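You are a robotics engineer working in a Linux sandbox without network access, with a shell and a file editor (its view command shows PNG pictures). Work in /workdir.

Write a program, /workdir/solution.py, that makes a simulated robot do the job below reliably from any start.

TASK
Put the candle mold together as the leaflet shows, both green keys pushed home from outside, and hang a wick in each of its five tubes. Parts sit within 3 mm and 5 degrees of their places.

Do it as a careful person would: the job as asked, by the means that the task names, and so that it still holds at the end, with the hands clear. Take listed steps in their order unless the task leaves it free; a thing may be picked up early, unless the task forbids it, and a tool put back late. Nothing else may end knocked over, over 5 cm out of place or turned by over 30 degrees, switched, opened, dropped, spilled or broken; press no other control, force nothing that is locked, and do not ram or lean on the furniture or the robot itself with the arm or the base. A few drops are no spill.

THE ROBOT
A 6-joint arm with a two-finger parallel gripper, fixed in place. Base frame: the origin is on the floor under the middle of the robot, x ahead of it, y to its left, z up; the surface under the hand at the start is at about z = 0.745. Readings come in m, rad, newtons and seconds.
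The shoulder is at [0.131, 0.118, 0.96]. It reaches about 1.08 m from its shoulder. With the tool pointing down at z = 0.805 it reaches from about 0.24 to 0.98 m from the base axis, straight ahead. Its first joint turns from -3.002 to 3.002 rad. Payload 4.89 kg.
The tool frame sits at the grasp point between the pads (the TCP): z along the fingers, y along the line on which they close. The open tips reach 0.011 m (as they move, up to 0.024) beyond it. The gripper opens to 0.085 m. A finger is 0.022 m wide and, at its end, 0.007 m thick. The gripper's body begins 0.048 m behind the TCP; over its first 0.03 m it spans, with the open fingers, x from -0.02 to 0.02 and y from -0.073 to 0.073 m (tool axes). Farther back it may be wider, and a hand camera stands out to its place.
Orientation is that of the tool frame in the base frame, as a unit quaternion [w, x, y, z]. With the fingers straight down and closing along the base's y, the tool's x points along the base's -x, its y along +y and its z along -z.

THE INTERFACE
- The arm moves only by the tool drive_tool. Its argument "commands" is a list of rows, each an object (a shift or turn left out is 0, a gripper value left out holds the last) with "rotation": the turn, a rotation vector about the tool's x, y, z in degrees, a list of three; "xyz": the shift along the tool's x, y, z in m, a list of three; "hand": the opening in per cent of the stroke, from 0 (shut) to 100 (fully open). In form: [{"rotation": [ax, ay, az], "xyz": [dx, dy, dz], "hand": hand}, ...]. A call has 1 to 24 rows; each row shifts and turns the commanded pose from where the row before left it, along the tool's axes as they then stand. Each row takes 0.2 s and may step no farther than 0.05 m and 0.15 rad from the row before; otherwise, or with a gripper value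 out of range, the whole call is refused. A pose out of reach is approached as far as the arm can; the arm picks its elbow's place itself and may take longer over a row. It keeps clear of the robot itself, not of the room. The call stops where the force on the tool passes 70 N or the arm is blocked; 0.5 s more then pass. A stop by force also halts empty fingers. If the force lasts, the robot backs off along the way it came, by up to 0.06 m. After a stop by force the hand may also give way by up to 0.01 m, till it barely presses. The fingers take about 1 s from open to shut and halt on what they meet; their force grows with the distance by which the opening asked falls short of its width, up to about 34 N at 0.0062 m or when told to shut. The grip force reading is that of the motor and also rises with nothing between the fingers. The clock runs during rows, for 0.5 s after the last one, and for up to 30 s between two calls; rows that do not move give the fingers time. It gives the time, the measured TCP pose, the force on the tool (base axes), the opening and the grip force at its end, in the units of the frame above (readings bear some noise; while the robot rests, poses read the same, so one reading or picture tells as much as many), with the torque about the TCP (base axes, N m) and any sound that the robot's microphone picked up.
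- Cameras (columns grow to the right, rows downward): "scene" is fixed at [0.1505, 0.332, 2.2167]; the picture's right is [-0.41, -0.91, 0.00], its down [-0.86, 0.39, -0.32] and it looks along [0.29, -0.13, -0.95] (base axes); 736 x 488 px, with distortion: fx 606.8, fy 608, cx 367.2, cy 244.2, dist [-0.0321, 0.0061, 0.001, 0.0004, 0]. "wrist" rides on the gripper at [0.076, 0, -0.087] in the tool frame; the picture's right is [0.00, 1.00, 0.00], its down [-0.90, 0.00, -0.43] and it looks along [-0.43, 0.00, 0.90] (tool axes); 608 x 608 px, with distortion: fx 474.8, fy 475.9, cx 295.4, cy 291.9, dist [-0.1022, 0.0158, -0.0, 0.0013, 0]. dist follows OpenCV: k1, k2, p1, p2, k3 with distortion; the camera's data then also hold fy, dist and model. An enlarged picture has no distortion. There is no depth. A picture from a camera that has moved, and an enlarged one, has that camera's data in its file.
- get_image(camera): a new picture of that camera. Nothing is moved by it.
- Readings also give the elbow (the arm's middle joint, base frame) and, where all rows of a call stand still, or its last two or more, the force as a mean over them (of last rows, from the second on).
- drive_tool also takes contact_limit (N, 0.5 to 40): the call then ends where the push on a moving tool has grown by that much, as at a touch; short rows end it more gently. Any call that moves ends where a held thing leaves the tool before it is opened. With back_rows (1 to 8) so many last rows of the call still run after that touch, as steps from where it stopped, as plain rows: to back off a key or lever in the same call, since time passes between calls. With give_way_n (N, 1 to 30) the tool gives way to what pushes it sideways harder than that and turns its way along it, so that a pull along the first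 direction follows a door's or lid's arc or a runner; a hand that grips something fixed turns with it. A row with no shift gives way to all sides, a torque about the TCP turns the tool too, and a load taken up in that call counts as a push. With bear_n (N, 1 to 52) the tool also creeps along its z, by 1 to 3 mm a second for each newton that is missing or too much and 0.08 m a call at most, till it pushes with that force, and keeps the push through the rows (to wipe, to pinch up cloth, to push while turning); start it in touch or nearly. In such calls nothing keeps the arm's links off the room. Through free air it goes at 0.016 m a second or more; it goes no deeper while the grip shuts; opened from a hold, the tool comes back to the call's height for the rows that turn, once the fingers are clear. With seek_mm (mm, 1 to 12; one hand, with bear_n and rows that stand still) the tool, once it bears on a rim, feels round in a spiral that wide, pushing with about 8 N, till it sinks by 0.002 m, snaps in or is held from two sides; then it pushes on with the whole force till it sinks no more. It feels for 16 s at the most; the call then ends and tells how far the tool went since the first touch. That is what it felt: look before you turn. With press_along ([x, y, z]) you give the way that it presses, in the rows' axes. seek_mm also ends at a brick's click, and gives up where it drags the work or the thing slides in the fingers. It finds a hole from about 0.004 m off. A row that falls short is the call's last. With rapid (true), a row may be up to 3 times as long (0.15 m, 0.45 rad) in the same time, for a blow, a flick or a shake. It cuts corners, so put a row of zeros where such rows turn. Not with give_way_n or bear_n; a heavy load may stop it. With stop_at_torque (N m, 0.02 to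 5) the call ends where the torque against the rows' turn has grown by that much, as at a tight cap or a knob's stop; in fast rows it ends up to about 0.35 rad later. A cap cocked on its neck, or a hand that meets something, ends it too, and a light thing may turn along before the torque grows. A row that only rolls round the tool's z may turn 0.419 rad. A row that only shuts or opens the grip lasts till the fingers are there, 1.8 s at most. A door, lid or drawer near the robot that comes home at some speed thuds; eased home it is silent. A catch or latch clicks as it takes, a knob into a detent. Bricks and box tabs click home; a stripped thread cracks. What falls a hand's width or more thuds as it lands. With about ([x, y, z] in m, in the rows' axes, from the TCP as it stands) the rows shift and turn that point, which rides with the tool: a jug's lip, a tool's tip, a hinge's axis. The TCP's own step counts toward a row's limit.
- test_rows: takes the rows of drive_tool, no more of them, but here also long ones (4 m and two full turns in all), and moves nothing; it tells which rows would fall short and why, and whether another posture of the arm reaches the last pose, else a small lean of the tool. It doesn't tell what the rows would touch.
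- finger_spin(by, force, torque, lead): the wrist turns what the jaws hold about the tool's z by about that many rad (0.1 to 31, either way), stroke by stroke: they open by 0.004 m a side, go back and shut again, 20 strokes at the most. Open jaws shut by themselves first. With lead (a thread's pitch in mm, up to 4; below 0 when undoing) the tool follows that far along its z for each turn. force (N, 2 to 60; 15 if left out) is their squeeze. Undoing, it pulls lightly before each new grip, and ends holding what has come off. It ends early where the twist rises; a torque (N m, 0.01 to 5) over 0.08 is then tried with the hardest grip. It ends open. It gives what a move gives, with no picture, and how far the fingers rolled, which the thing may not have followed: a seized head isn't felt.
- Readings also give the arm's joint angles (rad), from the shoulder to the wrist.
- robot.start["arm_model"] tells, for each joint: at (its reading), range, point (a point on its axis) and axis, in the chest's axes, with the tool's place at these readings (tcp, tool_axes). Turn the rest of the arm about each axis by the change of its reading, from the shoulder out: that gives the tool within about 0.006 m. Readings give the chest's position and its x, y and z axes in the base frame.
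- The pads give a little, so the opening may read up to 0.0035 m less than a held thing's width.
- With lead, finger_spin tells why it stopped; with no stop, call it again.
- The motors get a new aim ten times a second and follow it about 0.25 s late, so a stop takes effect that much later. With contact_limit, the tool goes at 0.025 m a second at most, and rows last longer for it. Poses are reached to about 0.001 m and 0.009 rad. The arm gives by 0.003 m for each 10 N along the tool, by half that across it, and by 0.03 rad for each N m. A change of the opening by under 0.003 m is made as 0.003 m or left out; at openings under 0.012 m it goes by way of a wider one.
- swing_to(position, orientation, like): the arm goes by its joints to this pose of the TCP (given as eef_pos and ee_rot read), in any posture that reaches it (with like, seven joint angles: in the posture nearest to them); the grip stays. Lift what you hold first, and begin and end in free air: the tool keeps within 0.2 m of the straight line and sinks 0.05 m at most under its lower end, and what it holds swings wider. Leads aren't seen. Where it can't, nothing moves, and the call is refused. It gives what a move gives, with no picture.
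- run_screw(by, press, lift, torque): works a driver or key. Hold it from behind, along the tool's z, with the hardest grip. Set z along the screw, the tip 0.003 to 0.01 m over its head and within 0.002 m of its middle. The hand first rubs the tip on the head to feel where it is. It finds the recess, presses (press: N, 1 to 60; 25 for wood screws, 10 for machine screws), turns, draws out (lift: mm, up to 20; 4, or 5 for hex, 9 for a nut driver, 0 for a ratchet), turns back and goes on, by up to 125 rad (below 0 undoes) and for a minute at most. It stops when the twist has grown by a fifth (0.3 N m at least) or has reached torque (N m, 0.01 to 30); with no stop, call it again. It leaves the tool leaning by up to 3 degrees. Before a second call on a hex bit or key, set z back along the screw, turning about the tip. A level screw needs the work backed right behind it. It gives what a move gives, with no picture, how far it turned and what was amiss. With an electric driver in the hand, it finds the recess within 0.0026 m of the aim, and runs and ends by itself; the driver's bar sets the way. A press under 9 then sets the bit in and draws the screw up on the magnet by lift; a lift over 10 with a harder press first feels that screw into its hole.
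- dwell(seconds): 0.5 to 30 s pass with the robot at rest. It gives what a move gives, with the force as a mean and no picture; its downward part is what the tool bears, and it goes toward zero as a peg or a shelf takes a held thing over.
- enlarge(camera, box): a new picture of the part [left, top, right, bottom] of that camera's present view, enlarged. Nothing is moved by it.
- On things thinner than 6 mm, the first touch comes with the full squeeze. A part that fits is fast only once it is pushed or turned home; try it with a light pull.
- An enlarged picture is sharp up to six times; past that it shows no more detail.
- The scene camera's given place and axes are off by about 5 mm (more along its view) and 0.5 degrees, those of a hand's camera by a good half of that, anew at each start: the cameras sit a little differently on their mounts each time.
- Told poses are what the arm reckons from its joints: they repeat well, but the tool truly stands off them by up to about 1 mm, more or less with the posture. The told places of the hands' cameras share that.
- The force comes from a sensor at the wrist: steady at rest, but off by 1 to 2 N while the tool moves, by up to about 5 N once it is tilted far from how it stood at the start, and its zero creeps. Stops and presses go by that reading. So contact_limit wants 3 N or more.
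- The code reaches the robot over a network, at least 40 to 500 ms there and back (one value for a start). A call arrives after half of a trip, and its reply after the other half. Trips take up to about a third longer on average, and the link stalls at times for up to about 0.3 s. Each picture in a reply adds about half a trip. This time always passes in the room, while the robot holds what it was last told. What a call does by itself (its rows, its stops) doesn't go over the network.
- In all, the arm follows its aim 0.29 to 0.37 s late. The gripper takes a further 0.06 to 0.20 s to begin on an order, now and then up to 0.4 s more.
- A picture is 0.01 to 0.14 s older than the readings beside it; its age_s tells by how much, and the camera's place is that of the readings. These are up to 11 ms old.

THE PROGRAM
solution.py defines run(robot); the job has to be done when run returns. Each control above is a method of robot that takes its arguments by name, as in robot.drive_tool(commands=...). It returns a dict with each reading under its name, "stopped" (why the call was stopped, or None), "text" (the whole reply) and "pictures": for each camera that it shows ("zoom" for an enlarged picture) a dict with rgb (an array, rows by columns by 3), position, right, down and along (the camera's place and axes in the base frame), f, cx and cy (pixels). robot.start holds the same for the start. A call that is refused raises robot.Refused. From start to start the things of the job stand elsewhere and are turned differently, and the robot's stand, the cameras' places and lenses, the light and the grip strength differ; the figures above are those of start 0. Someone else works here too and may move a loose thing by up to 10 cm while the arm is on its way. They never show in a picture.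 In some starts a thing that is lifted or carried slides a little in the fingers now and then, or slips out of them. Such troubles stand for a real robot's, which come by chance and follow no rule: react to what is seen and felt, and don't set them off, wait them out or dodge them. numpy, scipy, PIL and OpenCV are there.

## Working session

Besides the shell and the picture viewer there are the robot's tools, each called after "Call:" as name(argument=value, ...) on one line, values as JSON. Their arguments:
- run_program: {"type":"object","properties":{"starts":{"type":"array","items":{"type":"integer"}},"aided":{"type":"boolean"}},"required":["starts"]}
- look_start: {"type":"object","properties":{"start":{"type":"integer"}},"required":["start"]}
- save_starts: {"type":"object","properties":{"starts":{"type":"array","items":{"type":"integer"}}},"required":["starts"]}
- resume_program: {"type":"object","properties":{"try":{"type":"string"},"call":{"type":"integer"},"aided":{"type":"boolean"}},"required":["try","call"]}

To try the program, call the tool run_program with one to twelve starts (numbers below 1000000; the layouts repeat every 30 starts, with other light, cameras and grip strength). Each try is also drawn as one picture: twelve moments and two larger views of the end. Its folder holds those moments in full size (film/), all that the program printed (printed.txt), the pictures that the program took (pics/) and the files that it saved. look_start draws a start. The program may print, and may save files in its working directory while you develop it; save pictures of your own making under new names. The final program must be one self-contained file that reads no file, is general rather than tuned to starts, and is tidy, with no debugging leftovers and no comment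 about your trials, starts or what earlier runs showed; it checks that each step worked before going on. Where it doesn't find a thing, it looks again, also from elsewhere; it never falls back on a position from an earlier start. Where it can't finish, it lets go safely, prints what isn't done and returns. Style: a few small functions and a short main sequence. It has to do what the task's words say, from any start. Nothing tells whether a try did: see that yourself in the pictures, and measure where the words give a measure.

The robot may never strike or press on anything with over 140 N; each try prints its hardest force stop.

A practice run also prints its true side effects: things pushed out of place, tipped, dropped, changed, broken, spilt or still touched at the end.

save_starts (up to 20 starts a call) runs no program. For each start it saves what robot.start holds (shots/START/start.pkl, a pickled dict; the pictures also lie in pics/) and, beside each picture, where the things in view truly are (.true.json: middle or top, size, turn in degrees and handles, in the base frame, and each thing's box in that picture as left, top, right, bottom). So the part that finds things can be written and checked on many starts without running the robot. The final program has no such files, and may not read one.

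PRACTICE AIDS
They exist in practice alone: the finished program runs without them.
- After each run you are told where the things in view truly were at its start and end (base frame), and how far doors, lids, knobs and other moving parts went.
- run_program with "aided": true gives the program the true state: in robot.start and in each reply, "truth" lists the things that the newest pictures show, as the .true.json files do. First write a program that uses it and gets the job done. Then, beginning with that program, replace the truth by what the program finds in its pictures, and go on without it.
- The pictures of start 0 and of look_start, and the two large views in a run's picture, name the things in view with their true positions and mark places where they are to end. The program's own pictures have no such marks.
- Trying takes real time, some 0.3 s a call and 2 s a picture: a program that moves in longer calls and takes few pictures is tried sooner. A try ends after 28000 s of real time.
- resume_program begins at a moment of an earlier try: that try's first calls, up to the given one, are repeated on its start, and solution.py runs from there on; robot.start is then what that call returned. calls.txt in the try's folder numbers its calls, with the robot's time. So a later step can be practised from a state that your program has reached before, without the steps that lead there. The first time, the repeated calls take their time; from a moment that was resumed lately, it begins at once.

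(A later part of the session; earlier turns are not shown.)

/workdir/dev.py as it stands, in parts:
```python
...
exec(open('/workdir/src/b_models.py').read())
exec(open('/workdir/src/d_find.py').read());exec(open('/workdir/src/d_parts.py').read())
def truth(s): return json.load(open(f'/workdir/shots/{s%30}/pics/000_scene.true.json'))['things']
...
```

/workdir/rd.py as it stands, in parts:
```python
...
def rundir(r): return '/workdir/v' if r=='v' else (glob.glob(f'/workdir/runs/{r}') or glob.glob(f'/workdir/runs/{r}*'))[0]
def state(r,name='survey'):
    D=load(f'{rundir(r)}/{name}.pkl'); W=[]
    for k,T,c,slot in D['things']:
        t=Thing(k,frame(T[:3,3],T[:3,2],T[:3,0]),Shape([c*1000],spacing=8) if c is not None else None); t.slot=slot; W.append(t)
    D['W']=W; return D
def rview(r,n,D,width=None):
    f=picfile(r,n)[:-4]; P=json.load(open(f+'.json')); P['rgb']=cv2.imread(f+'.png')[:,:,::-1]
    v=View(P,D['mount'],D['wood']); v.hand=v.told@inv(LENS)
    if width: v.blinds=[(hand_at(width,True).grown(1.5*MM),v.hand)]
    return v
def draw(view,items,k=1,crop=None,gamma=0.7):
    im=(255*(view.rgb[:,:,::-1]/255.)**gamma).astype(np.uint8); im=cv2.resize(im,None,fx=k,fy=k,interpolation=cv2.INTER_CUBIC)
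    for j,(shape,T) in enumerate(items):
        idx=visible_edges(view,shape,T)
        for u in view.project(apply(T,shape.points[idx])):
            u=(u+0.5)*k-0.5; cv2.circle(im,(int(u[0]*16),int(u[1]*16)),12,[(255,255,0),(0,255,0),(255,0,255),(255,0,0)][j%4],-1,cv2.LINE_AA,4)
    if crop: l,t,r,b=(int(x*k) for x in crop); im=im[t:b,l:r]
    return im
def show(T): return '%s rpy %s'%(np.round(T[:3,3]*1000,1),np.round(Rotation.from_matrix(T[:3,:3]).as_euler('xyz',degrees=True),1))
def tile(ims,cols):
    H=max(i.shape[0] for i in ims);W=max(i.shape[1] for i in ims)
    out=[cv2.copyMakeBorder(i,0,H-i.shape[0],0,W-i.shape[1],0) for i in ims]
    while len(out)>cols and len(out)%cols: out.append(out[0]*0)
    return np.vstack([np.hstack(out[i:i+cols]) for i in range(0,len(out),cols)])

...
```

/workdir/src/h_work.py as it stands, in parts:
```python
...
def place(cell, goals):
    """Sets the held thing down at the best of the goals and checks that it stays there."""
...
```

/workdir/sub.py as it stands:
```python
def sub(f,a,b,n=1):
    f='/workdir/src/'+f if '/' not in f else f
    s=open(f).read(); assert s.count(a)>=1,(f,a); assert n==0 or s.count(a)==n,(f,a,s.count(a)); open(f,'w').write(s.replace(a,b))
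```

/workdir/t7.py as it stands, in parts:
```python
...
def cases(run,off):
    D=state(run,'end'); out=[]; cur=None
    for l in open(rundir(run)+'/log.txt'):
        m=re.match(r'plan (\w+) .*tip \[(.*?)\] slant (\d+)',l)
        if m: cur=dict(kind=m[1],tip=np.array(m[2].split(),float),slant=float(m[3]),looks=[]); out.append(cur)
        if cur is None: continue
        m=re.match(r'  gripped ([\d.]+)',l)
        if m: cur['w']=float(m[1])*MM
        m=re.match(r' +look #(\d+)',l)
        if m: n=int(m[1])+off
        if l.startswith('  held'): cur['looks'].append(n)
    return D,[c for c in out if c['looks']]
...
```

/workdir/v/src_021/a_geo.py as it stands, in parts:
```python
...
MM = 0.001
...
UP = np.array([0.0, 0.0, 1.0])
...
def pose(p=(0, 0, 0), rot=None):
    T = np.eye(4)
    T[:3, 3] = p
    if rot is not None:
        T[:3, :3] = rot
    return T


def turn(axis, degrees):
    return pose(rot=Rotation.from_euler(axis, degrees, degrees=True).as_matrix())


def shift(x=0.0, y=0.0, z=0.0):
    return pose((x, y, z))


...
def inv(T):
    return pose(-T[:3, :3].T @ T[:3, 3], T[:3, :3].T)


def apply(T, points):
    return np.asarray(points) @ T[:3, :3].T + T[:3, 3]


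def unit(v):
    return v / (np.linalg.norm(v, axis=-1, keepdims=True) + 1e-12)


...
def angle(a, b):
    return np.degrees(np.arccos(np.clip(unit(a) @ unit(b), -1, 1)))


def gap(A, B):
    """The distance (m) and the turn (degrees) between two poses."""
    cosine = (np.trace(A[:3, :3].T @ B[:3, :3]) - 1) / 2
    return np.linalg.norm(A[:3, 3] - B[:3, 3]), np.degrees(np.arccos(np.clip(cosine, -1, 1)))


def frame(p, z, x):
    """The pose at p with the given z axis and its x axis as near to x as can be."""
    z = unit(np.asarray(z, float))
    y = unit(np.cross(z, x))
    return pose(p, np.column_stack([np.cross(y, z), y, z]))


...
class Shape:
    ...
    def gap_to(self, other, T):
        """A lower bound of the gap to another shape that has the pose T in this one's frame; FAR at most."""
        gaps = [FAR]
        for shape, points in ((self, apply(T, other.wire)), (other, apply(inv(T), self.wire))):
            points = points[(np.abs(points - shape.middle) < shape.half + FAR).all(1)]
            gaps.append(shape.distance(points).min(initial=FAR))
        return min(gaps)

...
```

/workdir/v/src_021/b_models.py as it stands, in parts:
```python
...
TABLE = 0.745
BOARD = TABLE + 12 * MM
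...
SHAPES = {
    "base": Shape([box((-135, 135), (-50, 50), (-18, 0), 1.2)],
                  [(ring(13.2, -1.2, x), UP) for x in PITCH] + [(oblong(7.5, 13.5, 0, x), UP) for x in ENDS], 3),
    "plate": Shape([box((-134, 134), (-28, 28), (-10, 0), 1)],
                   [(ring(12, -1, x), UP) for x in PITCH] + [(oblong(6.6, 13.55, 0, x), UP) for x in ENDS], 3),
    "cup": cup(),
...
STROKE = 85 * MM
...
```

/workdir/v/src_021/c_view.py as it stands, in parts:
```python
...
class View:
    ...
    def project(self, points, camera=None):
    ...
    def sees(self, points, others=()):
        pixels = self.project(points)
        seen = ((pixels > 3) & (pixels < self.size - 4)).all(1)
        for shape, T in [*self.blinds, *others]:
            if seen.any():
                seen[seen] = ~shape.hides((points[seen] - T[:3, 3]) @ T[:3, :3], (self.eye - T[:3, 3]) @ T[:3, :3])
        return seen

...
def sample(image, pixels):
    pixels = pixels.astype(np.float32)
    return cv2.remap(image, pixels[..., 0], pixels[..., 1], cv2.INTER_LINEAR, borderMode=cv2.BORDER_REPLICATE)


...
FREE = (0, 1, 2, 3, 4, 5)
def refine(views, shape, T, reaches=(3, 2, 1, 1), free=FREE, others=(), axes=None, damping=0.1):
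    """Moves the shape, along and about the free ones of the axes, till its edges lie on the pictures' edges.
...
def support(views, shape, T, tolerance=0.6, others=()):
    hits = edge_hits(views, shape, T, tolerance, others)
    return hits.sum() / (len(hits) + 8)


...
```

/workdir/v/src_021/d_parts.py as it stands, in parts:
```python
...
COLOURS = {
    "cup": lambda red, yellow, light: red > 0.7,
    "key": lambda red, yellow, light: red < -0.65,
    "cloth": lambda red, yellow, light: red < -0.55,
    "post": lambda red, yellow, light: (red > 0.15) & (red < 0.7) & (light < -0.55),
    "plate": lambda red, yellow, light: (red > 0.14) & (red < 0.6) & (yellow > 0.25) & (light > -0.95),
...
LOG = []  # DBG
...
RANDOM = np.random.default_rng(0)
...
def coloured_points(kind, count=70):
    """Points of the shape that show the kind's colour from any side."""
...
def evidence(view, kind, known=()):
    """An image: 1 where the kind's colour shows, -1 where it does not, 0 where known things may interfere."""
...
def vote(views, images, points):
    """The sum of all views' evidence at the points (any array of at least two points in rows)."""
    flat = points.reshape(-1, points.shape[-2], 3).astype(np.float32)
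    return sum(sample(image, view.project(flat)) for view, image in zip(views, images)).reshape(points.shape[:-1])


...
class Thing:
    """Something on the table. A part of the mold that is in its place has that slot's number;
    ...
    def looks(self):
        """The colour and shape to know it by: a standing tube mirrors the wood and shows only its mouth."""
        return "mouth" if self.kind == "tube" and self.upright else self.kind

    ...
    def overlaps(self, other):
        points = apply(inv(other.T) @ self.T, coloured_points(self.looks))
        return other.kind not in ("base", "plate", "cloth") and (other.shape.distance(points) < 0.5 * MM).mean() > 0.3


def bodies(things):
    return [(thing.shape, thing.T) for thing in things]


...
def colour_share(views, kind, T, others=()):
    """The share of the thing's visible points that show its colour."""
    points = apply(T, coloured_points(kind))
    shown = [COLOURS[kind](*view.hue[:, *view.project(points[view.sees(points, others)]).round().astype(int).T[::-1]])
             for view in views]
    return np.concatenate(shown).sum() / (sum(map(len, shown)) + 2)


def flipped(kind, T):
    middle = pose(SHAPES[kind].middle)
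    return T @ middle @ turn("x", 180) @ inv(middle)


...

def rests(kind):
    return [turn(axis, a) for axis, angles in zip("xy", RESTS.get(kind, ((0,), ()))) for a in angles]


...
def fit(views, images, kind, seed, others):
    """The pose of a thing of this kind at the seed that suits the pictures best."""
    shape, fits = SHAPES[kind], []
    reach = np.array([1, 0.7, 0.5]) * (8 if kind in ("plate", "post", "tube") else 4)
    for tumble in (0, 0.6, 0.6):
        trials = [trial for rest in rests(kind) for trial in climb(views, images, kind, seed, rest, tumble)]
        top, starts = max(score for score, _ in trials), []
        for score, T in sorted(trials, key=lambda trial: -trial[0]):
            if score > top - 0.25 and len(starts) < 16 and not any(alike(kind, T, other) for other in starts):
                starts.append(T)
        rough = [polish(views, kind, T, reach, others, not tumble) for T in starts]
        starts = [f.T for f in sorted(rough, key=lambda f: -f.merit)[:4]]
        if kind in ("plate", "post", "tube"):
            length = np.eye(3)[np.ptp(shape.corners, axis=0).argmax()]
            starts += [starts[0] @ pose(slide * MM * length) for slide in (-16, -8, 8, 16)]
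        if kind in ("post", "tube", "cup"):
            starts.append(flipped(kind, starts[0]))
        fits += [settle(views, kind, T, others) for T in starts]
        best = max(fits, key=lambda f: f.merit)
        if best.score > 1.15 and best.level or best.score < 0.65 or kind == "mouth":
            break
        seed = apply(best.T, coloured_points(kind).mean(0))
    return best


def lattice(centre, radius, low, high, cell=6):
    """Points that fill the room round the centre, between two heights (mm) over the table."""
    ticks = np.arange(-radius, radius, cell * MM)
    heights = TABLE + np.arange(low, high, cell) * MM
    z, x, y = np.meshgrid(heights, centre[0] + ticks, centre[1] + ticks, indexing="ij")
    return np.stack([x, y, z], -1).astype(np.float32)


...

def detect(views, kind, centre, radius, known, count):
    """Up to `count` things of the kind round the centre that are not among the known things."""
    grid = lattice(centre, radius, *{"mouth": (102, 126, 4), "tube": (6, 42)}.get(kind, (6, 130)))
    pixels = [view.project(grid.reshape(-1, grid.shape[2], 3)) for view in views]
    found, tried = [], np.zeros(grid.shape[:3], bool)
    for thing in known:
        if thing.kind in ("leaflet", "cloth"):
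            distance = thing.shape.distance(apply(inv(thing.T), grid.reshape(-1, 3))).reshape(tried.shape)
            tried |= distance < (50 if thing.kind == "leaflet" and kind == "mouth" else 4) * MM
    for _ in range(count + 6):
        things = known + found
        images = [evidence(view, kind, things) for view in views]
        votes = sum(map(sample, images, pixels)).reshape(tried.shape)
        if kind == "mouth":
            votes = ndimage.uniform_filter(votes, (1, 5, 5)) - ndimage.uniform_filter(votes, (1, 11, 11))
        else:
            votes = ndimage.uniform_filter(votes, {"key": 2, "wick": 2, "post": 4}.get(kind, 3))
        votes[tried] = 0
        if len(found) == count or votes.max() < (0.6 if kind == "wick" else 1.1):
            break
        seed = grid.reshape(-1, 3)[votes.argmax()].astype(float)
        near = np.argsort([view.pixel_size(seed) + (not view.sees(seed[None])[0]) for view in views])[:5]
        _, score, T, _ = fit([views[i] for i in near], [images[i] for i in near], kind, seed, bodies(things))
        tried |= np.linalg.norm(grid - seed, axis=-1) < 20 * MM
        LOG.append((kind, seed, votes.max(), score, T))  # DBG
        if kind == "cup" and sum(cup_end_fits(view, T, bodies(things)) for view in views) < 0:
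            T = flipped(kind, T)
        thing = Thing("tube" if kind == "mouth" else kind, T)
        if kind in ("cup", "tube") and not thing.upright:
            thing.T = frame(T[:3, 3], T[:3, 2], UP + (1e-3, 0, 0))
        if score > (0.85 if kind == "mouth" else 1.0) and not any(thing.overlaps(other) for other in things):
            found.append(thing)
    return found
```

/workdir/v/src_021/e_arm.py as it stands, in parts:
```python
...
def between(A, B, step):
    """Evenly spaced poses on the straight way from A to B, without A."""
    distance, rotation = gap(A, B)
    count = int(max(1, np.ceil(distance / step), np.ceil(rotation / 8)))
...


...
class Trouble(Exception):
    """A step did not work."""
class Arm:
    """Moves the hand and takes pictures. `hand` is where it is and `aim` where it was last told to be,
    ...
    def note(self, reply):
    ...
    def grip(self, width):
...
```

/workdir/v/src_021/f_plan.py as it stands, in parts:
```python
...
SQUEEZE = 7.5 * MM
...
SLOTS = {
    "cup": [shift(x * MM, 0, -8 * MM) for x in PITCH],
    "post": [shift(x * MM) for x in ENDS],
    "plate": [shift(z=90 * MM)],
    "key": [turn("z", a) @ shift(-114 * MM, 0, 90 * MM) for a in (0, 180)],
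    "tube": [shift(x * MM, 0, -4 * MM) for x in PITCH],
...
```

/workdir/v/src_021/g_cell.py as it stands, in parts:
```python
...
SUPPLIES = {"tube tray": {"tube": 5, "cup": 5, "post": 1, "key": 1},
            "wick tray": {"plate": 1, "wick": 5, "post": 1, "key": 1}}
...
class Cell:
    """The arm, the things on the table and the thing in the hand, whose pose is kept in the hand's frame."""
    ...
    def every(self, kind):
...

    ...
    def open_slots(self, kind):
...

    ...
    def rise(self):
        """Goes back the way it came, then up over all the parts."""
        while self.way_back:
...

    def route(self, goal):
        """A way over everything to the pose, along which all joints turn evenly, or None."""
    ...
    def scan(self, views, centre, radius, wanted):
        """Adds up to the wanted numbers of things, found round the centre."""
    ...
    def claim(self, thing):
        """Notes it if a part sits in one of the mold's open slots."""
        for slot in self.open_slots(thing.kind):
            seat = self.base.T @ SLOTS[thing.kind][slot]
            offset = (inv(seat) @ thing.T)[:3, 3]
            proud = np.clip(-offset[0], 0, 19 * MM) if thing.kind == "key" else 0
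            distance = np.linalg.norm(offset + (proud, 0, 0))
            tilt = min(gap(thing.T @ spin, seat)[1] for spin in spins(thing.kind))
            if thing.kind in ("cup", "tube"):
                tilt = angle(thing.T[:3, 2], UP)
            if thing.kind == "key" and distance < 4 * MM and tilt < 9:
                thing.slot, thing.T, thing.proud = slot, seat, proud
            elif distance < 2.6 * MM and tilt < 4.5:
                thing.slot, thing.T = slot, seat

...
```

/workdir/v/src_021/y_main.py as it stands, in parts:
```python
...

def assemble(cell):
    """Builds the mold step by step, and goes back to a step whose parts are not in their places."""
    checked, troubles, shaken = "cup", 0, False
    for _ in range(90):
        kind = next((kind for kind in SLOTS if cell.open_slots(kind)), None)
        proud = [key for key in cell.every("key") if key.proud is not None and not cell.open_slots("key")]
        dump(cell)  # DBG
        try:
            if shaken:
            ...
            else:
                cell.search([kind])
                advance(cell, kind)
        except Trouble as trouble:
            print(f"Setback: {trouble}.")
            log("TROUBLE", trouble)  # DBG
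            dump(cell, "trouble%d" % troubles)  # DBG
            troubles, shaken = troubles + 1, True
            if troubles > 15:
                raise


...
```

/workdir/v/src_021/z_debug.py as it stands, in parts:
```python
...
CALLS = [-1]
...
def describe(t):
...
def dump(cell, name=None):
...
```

```bash
cd /workdir; export OMP_NUM_THREADS=1 OPENBLAS_NUM_THREADS=1; cat > t10.py <<'E'
# t10.py RUN DUMP kind looks...  : runs detect on saved pictures (things of that kind which are loose are dropped unless KEEP=1); draws v/a.png
exec(open('/workdir/rd.py').read())
def log(*a,level=0): pass
def redetect(r,dump,kind,looks,centre,radius=0.22,count=1,drop=None,width=0.0001):
    D=state(r,dump); W=[t for t in D['W'] if not (drop is not None and t.kind==kind and np.linalg.norm((t.middle-drop)[:2])<0.04)]
    views=[rview(r,n,D,width) for n in looks]; LOG.clear(); t0=time.time()
    found=detect(views,kind,np.array(centre),radius,W,count)
    print(r,looks,[describe(t) for t in found],'%.0fs'%(time.time()-t0))
    for k,seed,v,s,T in LOG: print('    seed',np.round(seed*1000),'%.1f score %.2f'%(v,s),describe(Thing(k,T)))
    return views,found
def picture(rows,name='v/a.png',half=70,k=2):
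    ims=[]
    for views,T,shape in rows:
        for v in views[:4]:
            u=v.project(apply(T,shape.middle)[None])[0].clip(half,607-half).astype(int)
            ims.append(draw(v,[(shape,T)],k,(u[0]-half,u[1]-half,u[0]+half,u[1]+half)))
    cv2.imwrite(name,tile(ims,4))
E
cat > x4.py <<'E'
exec(open('/workdir/t10.py').read())
v,f=redetect('021_start34','trouble0','wick',[462,464,466,468],(0.66,0.05,BOARD))
D=state('021_start34','trouble0')
T=shift(0.655,0.066,0.813)@turn('z',-91)@turn('x',180)@pose(-SHAPES['wick'].middle)
T=refine(v,SHAPES['wick'],T,(4,3,2,1),FREE,bodies(D['W'])); print(show(T),support(v,SHAPES['wick'],T,others=bodies(D['W'])),colour_share(v,'wick',T,bodies(D['W'])))
for w in v:
    P=apply(T,np.outer(np.linspace(-0.015,-0.08,6),UP)); u=w.project(P).round().astype(int); s=w.sees(P,bodies(D['W']))
    print(s.astype(int),w.hue[:,u[:,1],u[:,0]].astype(float).T.round(2).tolist())
    P=apply(T,coloured_points('wick')[:6]); u=w.project(P).round().astype(int); print('   toggle',w.hue[:,u[:,1],u[:,0]].astype(float).T.round(2).tolist())
ims=[]
for w in v:
    u=w.project(apply(T,SHAPES['wick'].middle)[None])[0].clip(90,517).astype(int); c=np.s_[u[1]-90:u[1]+90,u[0]-90:u[0]+90]
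    e=evidence(w,'wick',D['W']); ims.append(cv2.resize(np.vstack([w.rgb[c][...,::-1],np.dstack([(e[c]+1)*127]*3).astype(np.uint8)]),None,fx=2,fy=2))
cv2.imwrite('v/a.png',tile(ims,4))
E
python3 x4.py; grep -n "look #\|found post" runs/021_start41/log.txt | head -32 | tr '\n' ' ' | sed 's/[0-9]*: *look//g'
```

```text
021_start34 [462, 464, 466, 468] [] 8s
    seed [ 686. -104.  775.] 4.0 score 0.56 wick [645, -124, 780] tilt 99 slot None
    seed [ 674. -104.  793.] 4.0 score 0.60 wick [637, -125, 794] tilt 102 slot None
    seed [ 692. -110.  751.] 2.5 score 0.21 wick [707, -149, 755] tilt 91 slot None
    seed [ 698. -104.  793.] 2.0 score 0.56 wick [646, -127, 778] tilt 99 slot None
    seed [686. -92. 811.] 2.0 score 0.62 wick [646, -130, 792] tilt 101 slot None
    seed [ 704. -122.  763.] 1.7 score 0.52 wick [650, -128, 782] tilt 103 slot None
    seed [698. -98. 829.] 1.2 score 0.57 wick [646, -74, 804] tilt 99 slot None
[656.1  62.3 777.2] rpy [-178.9   -1.6  -89.9] 0.64260393 0.7028301886792453
[1 1 1 1 1 1] [[-0.21, -0.23, 0.18], [-0.24, -0.28, 0.34], [-0.23, -0.29, 0.37], [-0.23, -0.29, 0.38], [-0.21, -0.24, 0.32], [-0.46, -0.44, -0.55]]
   toggle [[-0.03, 0.2, -0.03], [-0.04, 0.14, 0.09], [-0.02, 0.45, -0.68], [0.01, 0.53, -0.56], [-0.02, 0.78, -0.71], [-0.13, -0.15, 0.23]]
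[0 0 0 0 1 1] [[0.17, 0.77, -0.56], [0.17, 0.6, -0.42], [0.18, 0.54, -0.33], [0.16, 0.45, -0.13], [0.04, 0.21, -0.62], [0.02, 0.14, -0.62]]
   toggle [[0.07, 0.02, 0.01], [-0.1, 0.32, -1.22], [0.0, 0.73, -1.86], [-0.31, -0.33, -0.6], [0.0, 0.58, -1.63], [0.12, 0.24, -0.11]]
[1 1 1 1 1 1] [[-0.14, -0.22, -0.19], [-0.1, -0.23, -0.41], [-0.22, -0.26, -0.17], [-0.15, -0.18, -0.32], [-0.11, -0.15, -0.45], [0.15, 0.46, -0.44]]
   toggle [[-0.01, 0.36, -0.08], [0.01, 0.86, -0.83], [-0.01, 0.79, -0.91], [-0.01, 0.52, -0.39], [-0.01, 0.82, -0.89], [0.03, 0.57, -0.39]]
[1 1 1 1 1 1] [[-0.22, -0.2, -0.26], [-0.28, -0.29, -0.23], [-0.27, -0.27, -0.49], [-0.28, -0.26, -0.67], [-0.1, -0.13, -1.03], [0.16, 0.53, -1.49]]
   toggle [[-0.0, 0.35, -0.06], [-0.02, 0.52, -0.48], [0.02, 0.72, -0.82], [-0.01, 0.51, -0.48], [0.02, 0.63, -0.65], [-0.07, 0.06, -0.15]]
 #2  #4  #6  #8  #10  #12  #14  #16  #18  #20  #22  #24  #26  #28  #30  #32  #34  #36  #38  #40 52:  found post [653, 212, 768] tilt 90 slot None [104s #40] 60:  found post [574, -579, 803] tilt 180 slot None [152s #40]  #43  #45  #49  #51  #53  #60  #64  #66  #70  #72 
```

View /workdir/v/a.png

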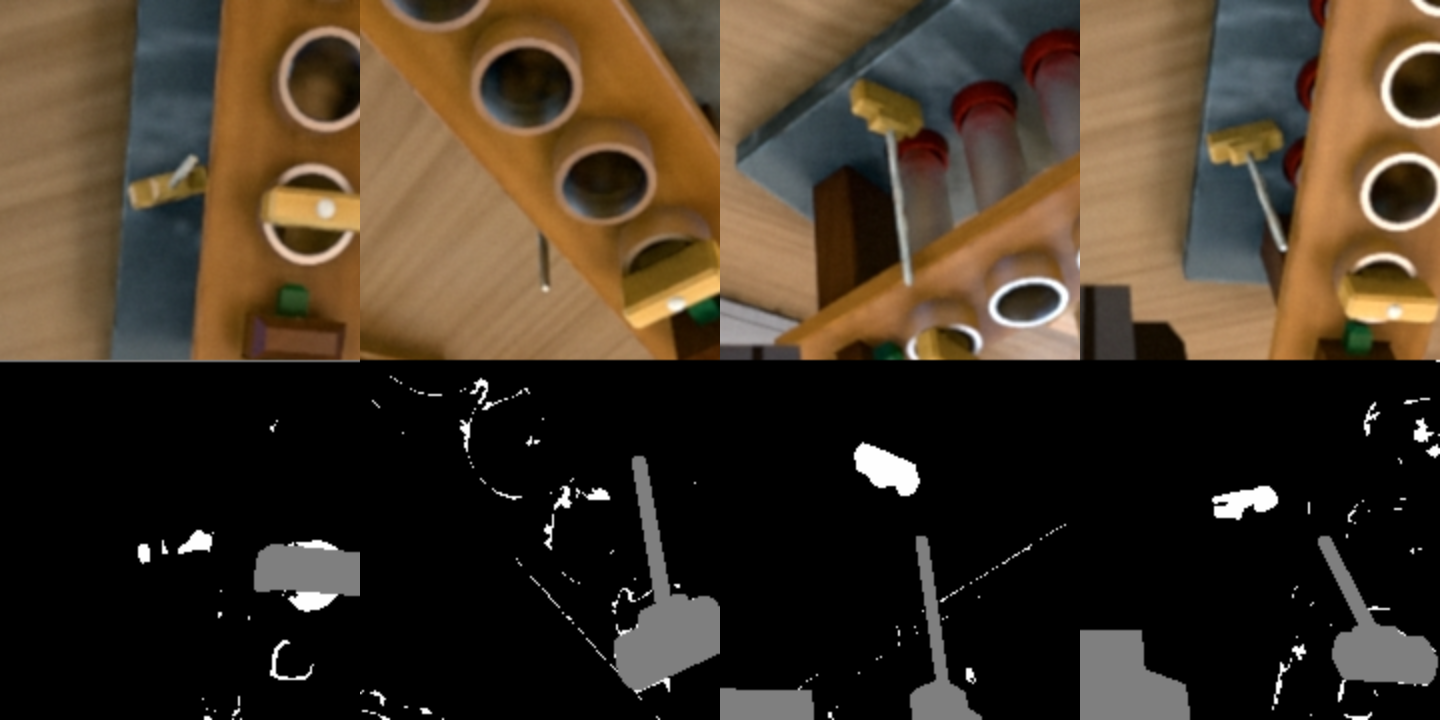

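```bash
cd /workdir; cat all.sh t2.py ds.py; ls runs/007* | head -30 | tr '\n' ' '; du -sh runs; df -h . | tail -1
```

```text
export OMP_NUM_THREADS=1 OPENBLAS_NUM_THREADS=1; (python3 t2.py 0 1 2 3 4 5 8 11 > v/o1.txt 2>&1 & python3 t2.py 12 13 19 20 25 27 28 > v/o2.txt 2>&1; wait); cat v/o1.txt v/o2.txt | sed 's/ [0-9]*\.[0-9]s$/;/; s/[0-9.]*\///g; s/\[.leaflet., .cloth.\]//' | tr -d "\n'()," | sed 's/   plate/\nplate/g; s/  */ /g'
import sys
exec(open('/workdir/ds.py').read())
M=load('v/mounts.pkl'); TR=load('v/trays.pkl')
def world(s,verbose=True):
    m,B=M[s]; t0=time.time()
    V={n:dsview(s,n,m) for n in ('O0','O1','O2','L0','L1','L2','L3','R0','R1','R2','R3') if has(s,n)}
    vs=list(V.values())
    known=[Thing('base',B)]+[Thing(k,T) for k,T in TR[s].items()]
    known+=find_leaflet(vs,TR[s]['tube tray'],known)
    known+=find_cloth(vs,TR[s]['wick tray'][:3,3],0.45)
    LOG.clear()
    for kind,n in (('plate',1),('mouth',5),('post',2),('cup',5),('key',2),('tube',5),('wick',5)):
        t1=time.time()
        if kind=='tube': n-=sum(t.kind=='tube' for t in known)
        zones={'plate':'R','wick':'R','post':'LR','key':'LR'}.get(kind,'L')
        for z in zones:
            if n: known+=detect([v for k,v in V.items() if k[0]==z],kind,apply(TR[s][{'L':'tube tray','R':'wick tray'}[z]],(-.14,0,0)),0.27,known,n//len(zones))
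        if verbose: print('  ',kind,' '.join('%.1f/%.2f'%(l[2],l[3]) for l in LOG if l[0]==kind),'%.1fs'%(time.time()-t1))
    errs=[]
    for t in truth(s):
        k=t['name'].split()[-1]
        c=[x for x in known if x.kind==k]
        if not c: errs.append(k+' missing'); continue
        x=min(c,key=lambda x:np.linalg.norm(x.middle-t['centre'])); d=np.linalg.norm(x.middle-t['centre'])*1000; a=angle(x.T[:3,2],UP)-t['tilt']
        if d>3.2 or abs(a)>4: errs.append('%s d%.1f a%.0f'%(k,d,a))
    print(s,[t.kind for t in known if t.kind in('leaflet','cloth')],errs,'tilts',[(t.kind,round(angle(t.T[:3,2],UP))) for t in known if t.kind in('post','key','plate')],'%.0fs'%(time.time()-t0),flush=True)
    for t in known: t.views=[]
    pickle.dump([(t.kind,t.T,t.shape.solids[0] if t.kind=='cloth' else None) for t in known],open(f'v/world{s}.pkl','wb'))
    return V,known
if __name__=='__main__':
    for s in map(int,sys.argv[1:]):
        V,known=world(s)
        cv2.imwrite(f'v/w{s}.png',tile([draw(V[n],bodies(known)) for n in ('L3','L2','R3')],3))
exec(open('/workdir/dev.py').read())
RUNS={int(d.split('start')[1]):d for d in sorted(glob.glob('/workdir/runs/00[789]_*')+glob.glob('/workdir/runs/010_*')) if os.path.exists(d+'/O0.pkl')}
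WOOD={}
def pic(s,n):
    P=load(f'{RUNS[s]}/{n}.pkl'); P['rgb']=cv2.imdecode(P['png'],1); return P
def dsview(s,n,mount=np.eye(4)):
    P=pic(s,n); v=View(P,mount,None if n=='O1' else WOOD.setdefault(s,None) if s in WOOD else WOOD.setdefault(s,dsview(s,'O1').wood)); v.blinds=[(hand_at(P['width'],True).grown(1.5*MM),v.told@inv(LENS))]; return v
def has(s,n): return os.path.exists(f'{RUNS[s]}/{n}.pkl')
def tile(ims,cols,size=None,labels=None):
    out=[]
    for i,im in enumerate(ims):
        if size: k=size/max(im.shape[:2]); im=cv2.resize(im,None,fx=k,fy=k,interpolation=cv2.INTER_AREA)
        im=im.copy()
        if labels: cv2.putText(im,str(labels[i]),(3,14),0,0.5,(0,255,255),1)
        out.append(im)
    H=max(i.shape[0] for i in out);W=max(i.shape[1] for i in out)
    out=[cv2.copyMakeBorder(i,0,H-i.shape[0],0,W-i.shape[1],0) for i in out]
    while len(out)%cols: out.append(out[0]*0)
    return np.vstack([np.hstack(out[i:i+cols]) for i in range(0,len(out),cols)])
runs/007_start1: B0.pkl B1.pkl B2.pkl B3.pkl B4.pkl B5.pkl L0.pkl L1.pkl L2.pkl L3.pkl O0.pkl O1.pkl O2.pkl R0.pkl R1.pkl R2.pkl R3.pkl calls.txt film.png printed.txt solution.py  runs/007_start20: B0.pkl B1.pkl B2.pkl B3.pkl B4.pkl B5.pkl 5.0G	runs
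/dev/vda        252G  6.6G   75G   9% /
```

```bash
cd /workdir; export OMP_NUM_THREADS=1 OPENBLAS_NUM_THREADS=1; python3 - <<'E'
from sub import sub
sub('d_parts.py','''def flipped(kind, T):
    middle = pose(SHAPES[kind].middle)
''','''def flipped(kind, T):
    """The pose with the ends swapped; a post keeps its body in place."""
    middle = shift(z=40 * MM) if kind == "post" else pose(SHAPES[kind].middle)
''')
sub('d_parts.py','''def rests(kind):''','''def along_streaks(views, images, T):
    """Poses of a wick that keep its toggle's place and lay its rod along thin pale streaks in the pictures."""
    toggle = coloured_points("wick")
    centre, ways = apply(T, toggle.mean(0)), unit(RANDOM.normal(size=(12000, 3)))
    pale = [COLOURS["tube"](*view.hue).astype(np.float32) for view in views]
    streaks = [cv2.GaussianBlur(image, (0, 0), 2) - cv2.GaussianBlur(image, (0, 0), 7) for image in pale]
    rods = centre + ways[:, None] * np.linspace(0.02, 0.09, 10)[:, None]
    scores = vote(views, streaks, rods).mean(1) - (rods[:, -1, 2] < TABLE - 3 * MM)
    for _ in range(3):
        way = ways[scores.argmax()]
        scores[ways @ way > 0.95] = -np.inf
        spun = [frame(centre, -way, T[:3, 0]) @ turn("z", a) @ pose(-toggle.mean(0)) for a in range(0, 180, 15)]
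        yield max(spun, key=lambda S: vote(views, images, apply(S, toggle)[None]).mean())


def rests(kind):''')
sub('d_parts.py','''            starts.append(flipped(kind, starts[0]))
''','''            starts.append(flipped(kind, starts[0]))
        if kind == "wick":
            starts += along_streaks(views, images, starts[0])
''')
s=open('src/d_parts.py').read()
a=s.index('def detect(')
s=s[:a]+'''def tally(views, images, grid, pixels, known):
    """The sum of the evidence at the grid's points; a view has no say on a likely point that is hidden from it."""
    votes = np.array([sample(image, place).ravel() for image, place in zip(images, pixels)])
    likely = np.flatnonzero((votes > 0.5).sum(0) > 1)
    for view, row in zip(views, votes):
        row[likely[~view.sees(grid.reshape(-1, 3)[likely].astype(float), bodies(known))]] = 0
    return votes.sum(0).reshape(grid.shape[:3])


def plausible(views, thing, known):
    """Whether a find shows its colour from two sides, rests on something and is not inside another thing."""
    gaps = [thing.shape.gap_to(other.shape, inv(thing.T) @ other.T) for other in known]
    return (sum(colour_share([view], thing.looks, thing.T, bodies(known)) > 0.25 for view in views) > 1
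            and min(apply(thing.T, thing.shape.corners)[:, 2].min() - TABLE, *gaps) < 6 * MM
            and not any(thing.overlaps(other) for other in known))


'''+s[a:]
open('src/d_parts.py','w').write(s)
sub('d_parts.py','''        votes = sum(map(sample, images, pixels)).reshape(tried.shape)
        if kind == "mouth":
            votes = ndimage.uniform_filter(votes, (1, 5, 5)) - ndimage.uniform_filter(votes, (1, 11, 11))
        else:
            votes = ndimage.uniform_filter(votes, {"key": 2, "wick": 2, "post": 4}.get(kind, 3))
''','''        votes = tally(views, images, grid, pixels, () if kind == "mouth" else things)
        if kind == "mouth":
            votes = ndimage.uniform_filter(votes, (1, 5, 5)) - ndimage.uniform_filter(votes, (1, 11, 11))
        elif kind in ("key", "wick"):
            votes = ndimage.uniform_filter(votes, 2) - (ndimage.uniform_filter(votes, 7) + 1.5).clip(0)
        else:
            votes = ndimage.uniform_filter(votes, 4 if kind == "post" else 3)
''')
sub('d_parts.py','''        if score > (0.85 if kind == "mouth" else 1.0) and not any(thing.overlaps(other) for other in things):''','''        if score > (0.85 if kind == "mouth" else 1.0) and plausible(views, thing, things):''')
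sub('g_cell.py','''            elif distance < 2.6 * MM and tilt < 4.5:''','''            elif distance < (2.6 if thing.kind in ("cup", "wick") else 4.5) * MM and tilt < 4.5:''')
E
cat > x4.py <<'E'
exec(open('/workdir/t10.py').read())
rows=[]
for looks in ([462,464,466,468],[486,488,490,492]):
    v,f=redetect('021_start34','trouble0','wick',looks,(0.66,0.05,BOARD))
    T=max(LOG,key=lambda l:l[3])[4]; rows.append((v,T,SHAPES['wick']))
picture(rows)
v,f=redetect('021_start41','s040','post',[34,36,38,40],(0.57,-0.5,BOARD),drop=np.array([0.574,-0.579,0]))
E
python3 x4.py
```

```text
021_start34 [462, 464, 466, 468] ['wick [656, 62, 812] tilt 180 slot None'] 4s
    seed [ 674. -104.  787.] 2.2 score 0.60 wick [638, -126, 794] tilt 101 slot None
    seed [686. -92. 817.] 1.6 score -0.64 wick [675, -105, 733] tilt 2 slot None
    seed [662.  76. 769.] 1.3 score 1.23 wick [656, 62, 812] tilt 180 slot None
021_start34 [486, 488, 490, 492] ['wick [667, 65, 810] tilt 167 slot None'] 14s
    seed [686. -98. 787.] 2.8 score 0.72 wick [689, -134, 801] tilt 122 slot None
    seed [668. -92. 805.] 1.8 score -0.32 wick [680, -100, 746] tilt 2 slot None
    seed [692. -92. 811.] 1.3 score 0.64 wick [693, -132, 802] tilt 130 slot None
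    seed [662. -68. 841.] 1.0 score 0.60 wick [640, -130, 819] tilt 97 slot None
    seed [674. -86. 829.] 0.8 score 0.64 wick [647, -135, 805] tilt 96 slot None
    seed [ 668. -104.  775.] 0.8 score -0.60 wick [687, -102, 735] tilt 2 slot None
    seed [656.  58. 781.] 0.7 score 1.03 wick [667, 65, 810] tilt 167 slot None
021_start41 [34, 36, 38, 40] ['post [574, -579, 824] tilt 0 slot None'] 2s
    seed [ 584. -582.  787.] 4.0 score 1.41 post [574, -579, 824] tilt 0 slot None
```

```bash
cd /workdir; export OMP_NUM_THREADS=1 OPENBLAS_NUM_THREADS=1; cat > t11.py <<'E'
# t11.py RUNS.. : repeats the survey's scan on the saved pictures and lists differences from what the run found
exec(open('/workdir/t10.py').read())
import re
for r in sys.argv[1:]:
    d=rundir(r); L=open(d+'/log.txt').read().split('\n'); first=sorted(glob.glob(d+'/s[0-9]*.pkl'))[0]; D=state(r,os.path.basename(first)[:-4])
    cell=Cell.__new__(Cell); cell.held=None; cell.things=[t for t in D['W'] if t.kind not in SLOTS]; cell.base=cell.every('base')[0]; cell.floor=D['floor']; t0=time.time(); LOG.clear()
    for kind in SUPPLIES:
        i=max(n for n,l in enumerate(L[:120]) if l.startswith('locate '+kind)); looks=[]
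        for l in L[i+1:]:
            if 'look #' in l: looks.append(int(l.split('#')[1]))
            elif 'drive' not in l or len(looks)==4: break
        views=[rview(r,n,D,0.085) for n in looks[:4]]
        cell.scan(views,apply(cell.every(kind)[0].T,(-0.14,0,0.02)),0.27,SUPPLIES[kind])
    out=[]
    for t in D['W']:
        if t.kind in SLOTS:
            c=min(cell.every(t.kind),key=lambda x:np.linalg.norm(x.middle-t.middle),default=None)
            if c is None or np.linalg.norm(c.middle-t.middle)>0.003 or angle(c.T[:3,2],t.T[:3,2])>8: out.append('%s -> %s'%(describe(t)[:-10],c and describe(c)[:-10]))
    print(r,'searched' if any(l.startswith('search') for l in L[:[n for n,l in enumerate(L) if 'tactic' in l or l.startswith('plan')][0]]) else '',len(LOG),'%.0fs'%(time.time()-t0),out,flush=True)
E
(python3 t11.py $(ls runs | grep '^021\|^017') > v/o1.txt 2>&1 & python3 t11.py $(ls runs | grep '^018\|^016') > v/o2.txt 2>&1; wait) & sleep 570; cat v/o1.txt v/o2.txt
```

```text
017_start0  28 22s []
017_start1  20 20s []
017_start16  20 26s []
017_start18  20 17s []
017_start2  27 21s []
017_start22  20 19s []
017_start26  20 19s []
017_start3  20 17s []
017_start4  20 21s ['wick [818, -586, 871] tilt 103 -> wick [755, -329, 822] tilt 0']
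017_start5  20 18s []
017_start7  20 38s []
017_start8  20 36s []
021_start30  27 23s []
021_start31  20 18s []
021_start32  25 21s ['tube [694, 355, 769] tilt 89 -> tube [672, 383, 810] tilt 0']
021_start33  20 16s []
021_start34  20 22s []
021_start35  20 16s []
021_start36  20 15s []
021_start37  20 17s []
021_start38  20 19s []
021_start39  20 23s []
021_start40  20 22s []
021_start41  20 17s ['post [574, -579, 803] tilt 180 -> post [574, -579, 824] tilt 0']
016_start14  20 17s []
016_start15  20 20s []
016_start16  20 27s []
016_start17  19 20s ['key [556, 368, 765] tilt 0 -> key [501, -143, 755] tilt 0']
016_start18  20 21s []
016_start21  20 22s []
016_start22  20 19s []
016_start23  20 17s []
016_start24  20 18s []
016_start26  20 19s []
016_start29  20 18s []
016_start6  20 27s []
018_start10  20 26s []
018_start11  20 19s []
018_start12  27 25s []
018_start13  27 19s []
018_start18  20 21s []
018_start19  20 16s []
018_start20  20 19s []
018_start25  27 21s ['tube [464, 472, 757] tilt 89 -> tube [584, 532, 814] tilt 0']
018_start27 searched 26 26s ['cup [243, 751, 765] tilt 0 -> cup [250, 658, 765] tilt 0']
018_start28  27 19s []
018_start5  20 15s []
018_start8  20 31s ['cup [210, 585, 756] tilt 0 -> cup [210, 585, 753] tilt 0']
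```

```bash
cd /workdir; export OMP_NUM_THREADS=1 OPENBLAS_NUM_THREADS=1; cat >> t11.py <<'E'
    if out and os.environ.get('V'):
        for k,seed,v,s,T in LOG:
            if any(o.startswith(k) for o in out):
                t=Thing(k,T); print('    ',np.round(seed*1000),'%.1f score %.2f'%(v,s),describe(t))
E
V=1 python3 t11.py 021_start32 016_start17 018_start25 018_start27; grep -h "found tube \[694\|found key \[556\|found tube \[464\|found cup \[243" runs/021_start32/log.txt runs/016_start17/log.txt runs/018_start25/log.txt runs/018_start27/log.txt
```

```text
021_start32  27 22s []
016_start17  19 18s ['key [556, 368, 765] tilt 0 -> key [501, -143, 755] tilt 0']
     [ 494. -132.  763.] 3.4 score 1.36 key [501, -143, 754] tilt 0 slot None
018_start25  28 22s []
018_start27 searched 26 24s ['cup [243, 751, 765] tilt 0 -> cup [250, 658, 765] tilt 0']
     [135. 589. 751.] 4.0 score 1.20 cup [133, 591, 754] tilt 0 slot None
     [249. 541. 757.] 3.9 score 1.32 cup [247, 543, 757] tilt 90 slot None
     [249. 655. 769.] 3.8 score 1.19 cup [250, 658, 766] tilt 0 slot None
     [285. 511. 757.] 3.7 score 1.22 cup [284, 509, 758] tilt 46 slot None
     [-15. 901. 775.] 2.0 score 0.63 cup [-14, 899, 792] tilt 8 slot None
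     [-15. 877. 787.] 2.0 score 0.59 cup [-12, 876, 792] tilt 18 slot None
     [-15. 895. 799.] 2.0 score 0.64 cup [-12, 893, 798] tilt 6 slot None
     [ -3. 865. 805.] 2.0 score 0.80 cup [6, 860, 818] tilt 90 slot None
     [  3. 847. 823.] 2.0 score 0.63 cup [2, 860, 825] tilt 7 slot None
     [  9. 835. 841.] 2.0 score 0.63 cup [11, 839, 838] tilt 11 slot None
     [ 15. 817. 853.] 2.0 score 0.62 cup [19, 820, 857] tilt 13 slot None
  found tube [694, 355, 769] tilt 89 slot None [164s #40]
  found key [556, 368, 765] tilt 0 slot None [135s #37]
  found tube [464, 472, 757] tilt 89 slot None [168s #36]
  found cup [243, 751, 765] tilt 0 slot None [277s #47]
  found cup [243, 750, 765] tilt 0 slot None [840s #163]
```

```bash
cd /workdir; export OMP_NUM_THREADS=1 OPENBLAS_NUM_THREADS=1; cat > x4.py <<'E'
exec(open('/workdir/t10.py').read())
r='016_start17'; print(open(rundir(r)+'/log.txt').read().split('locate tube')[1][:700].replace('\n',' ').count('look'))
import re
L=open(rundir(r)+'/log.txt').read().split('locate tube')[1]; looks=[int(x) for x in re.findall(r'look #(\d+)',L)[:4]]
D=state(r,os.path.basename(sorted(glob.glob(rundir(r)+'/s[0-9]*.pkl'))[0])[:-4]); W=[t for t in D['W'] if t.kind!='key']
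views=[rview(r,n,D,0.085) for n in looks]
grid=lattice(np.array([0.556,0.368,0]),0.05,6,60); pixels=[v.project(grid.reshape(-1,grid.shape[2],3)) for v in views]; images=[evidence(v,'key',W) for v in views]
for K in ((),W):
    v=tally(views,images,grid,pixels,K); a=ndimage.uniform_filter(v,2); b=ndimage.uniform_filter(v,7); i=a.argmax(); print(a.max(),b.ravel()[i],grid.reshape(-1,3)[i])
k=[t for t in D['W'] if t.kind=='key'][0]; picture([(views,k.T,k.shape)])
E
python3 x4.py
```

```text
8
1.4274414 -2.7610264 [0.55 0.37 0.77]
1.4524415 -2.764525 [0.55 0.37 0.77]
```

```bash
cd /workdir; python3 - <<'E'
from sub import sub
sub('d_parts.py','(0.6 if kind == "wick" else 1.1)','{"wick": 0.6, "key": 0.8}.get(kind, 1.1)')
E
cat > v/chaos.py <<'E'

# practice only: lets carried parts fall on purpose, to exercise the recovery
CHAOS = {"wick": .4, "tube": .22, "key": .35, "cup": .1, "post": .18, "plate": .15}
DICE = np.random.default_rng(int(time.time()))
SEEN, COUNT, DROPPED = [], collections.Counter(), [0]
_travel, _advance, _scan, _note = Cell.travel, advance, Cell.scan, Arm.look
def travel(self, goal):
    arm = self.arm
    if self.held and not DROPPED[0] and gap(arm.aim, goal)[0] > 0.05 and DICE.random() < CHAOS[self.held.kind]:
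        self.rise()
        path = self.route(goal)
        if path:
            poses = [arm.aim] + [T for A, B in zip([arm.aim, *path], path) for T in between(A, B, 45 * MM)]
            poses = poses[:21]
            j = int(DICE.integers(0, max(1, len(poses) - 2)))
            poses = poses[:j + 5]
            rows = [{"xyz": M[:3, 3].tolist(), "rotation": Rotation.from_matrix(M[:3, :3]).as_rotvec(True).tolist()} for M in [inv(A) @ B for A, B in zip(poses, poses[1:])]]
            rows[j]["hand"] = float(min(100, 100 * (self.width + 6 * MM) / STROKE))
            arm.note(arm.robot.drive_tool(commands=rows + [{}, {}]))
            arm.aim = poses[-1]
            arm.grip(self.width + 10 * MM)
            arm.grip(max(0, self.width - SQUEEZE))
            DROPPED[0] = 1
            log("DROP", self.held.kind, poses[j][:3, 3] / MM)
            raise Trouble("dropped on purpose")
    _travel(self, goal)
Cell.travel = travel
class Abandon(Exception):
    pass
def advance(cell, kind):
    key = kind, len(cell.open_slots(kind))
    COUNT[key] += 1
    if COUNT[key] == 1:
        DROPPED[0] = 0
    if COUNT[key] > 8:
        log("ABANDON", key)
        dump(cell, "abandon")
        raise Abandon
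    _advance(cell, kind)
class Spy:
    def __init__(self, robot):
        self.robot, self.start, self.Refused, self.drive_tool = robot, robot.start, robot.Refused, robot.drive_tool
    def get_image(self, **k):
        reply = self.robot.get_image(**k)
        SEEN.append(reply.get("truth") or [])
        pickle.dump(SEEN[-1], open("truth%d.pkl" % (CALLS[0] + 1), "wb"))
        return reply
run1 = run
def run(robot):
    with contextlib.suppress(Abandon):
        run1(Spy(robot))
E
sed -i 's/troubles > 15/troubles > PATIENCE/' src/y_main.py; python3 - <<'E'
import sys; sys.path.insert(0,'/workdir')
from sub import sub
sub('y_main.py','''def assemble(cell):''','''PATIENCE = 15


def assemble(cell):''')
E
echo "PATIENCE = 40" >> v/chaos.py; ./build.sh v/chaos.py
```

```text
(no output)
```

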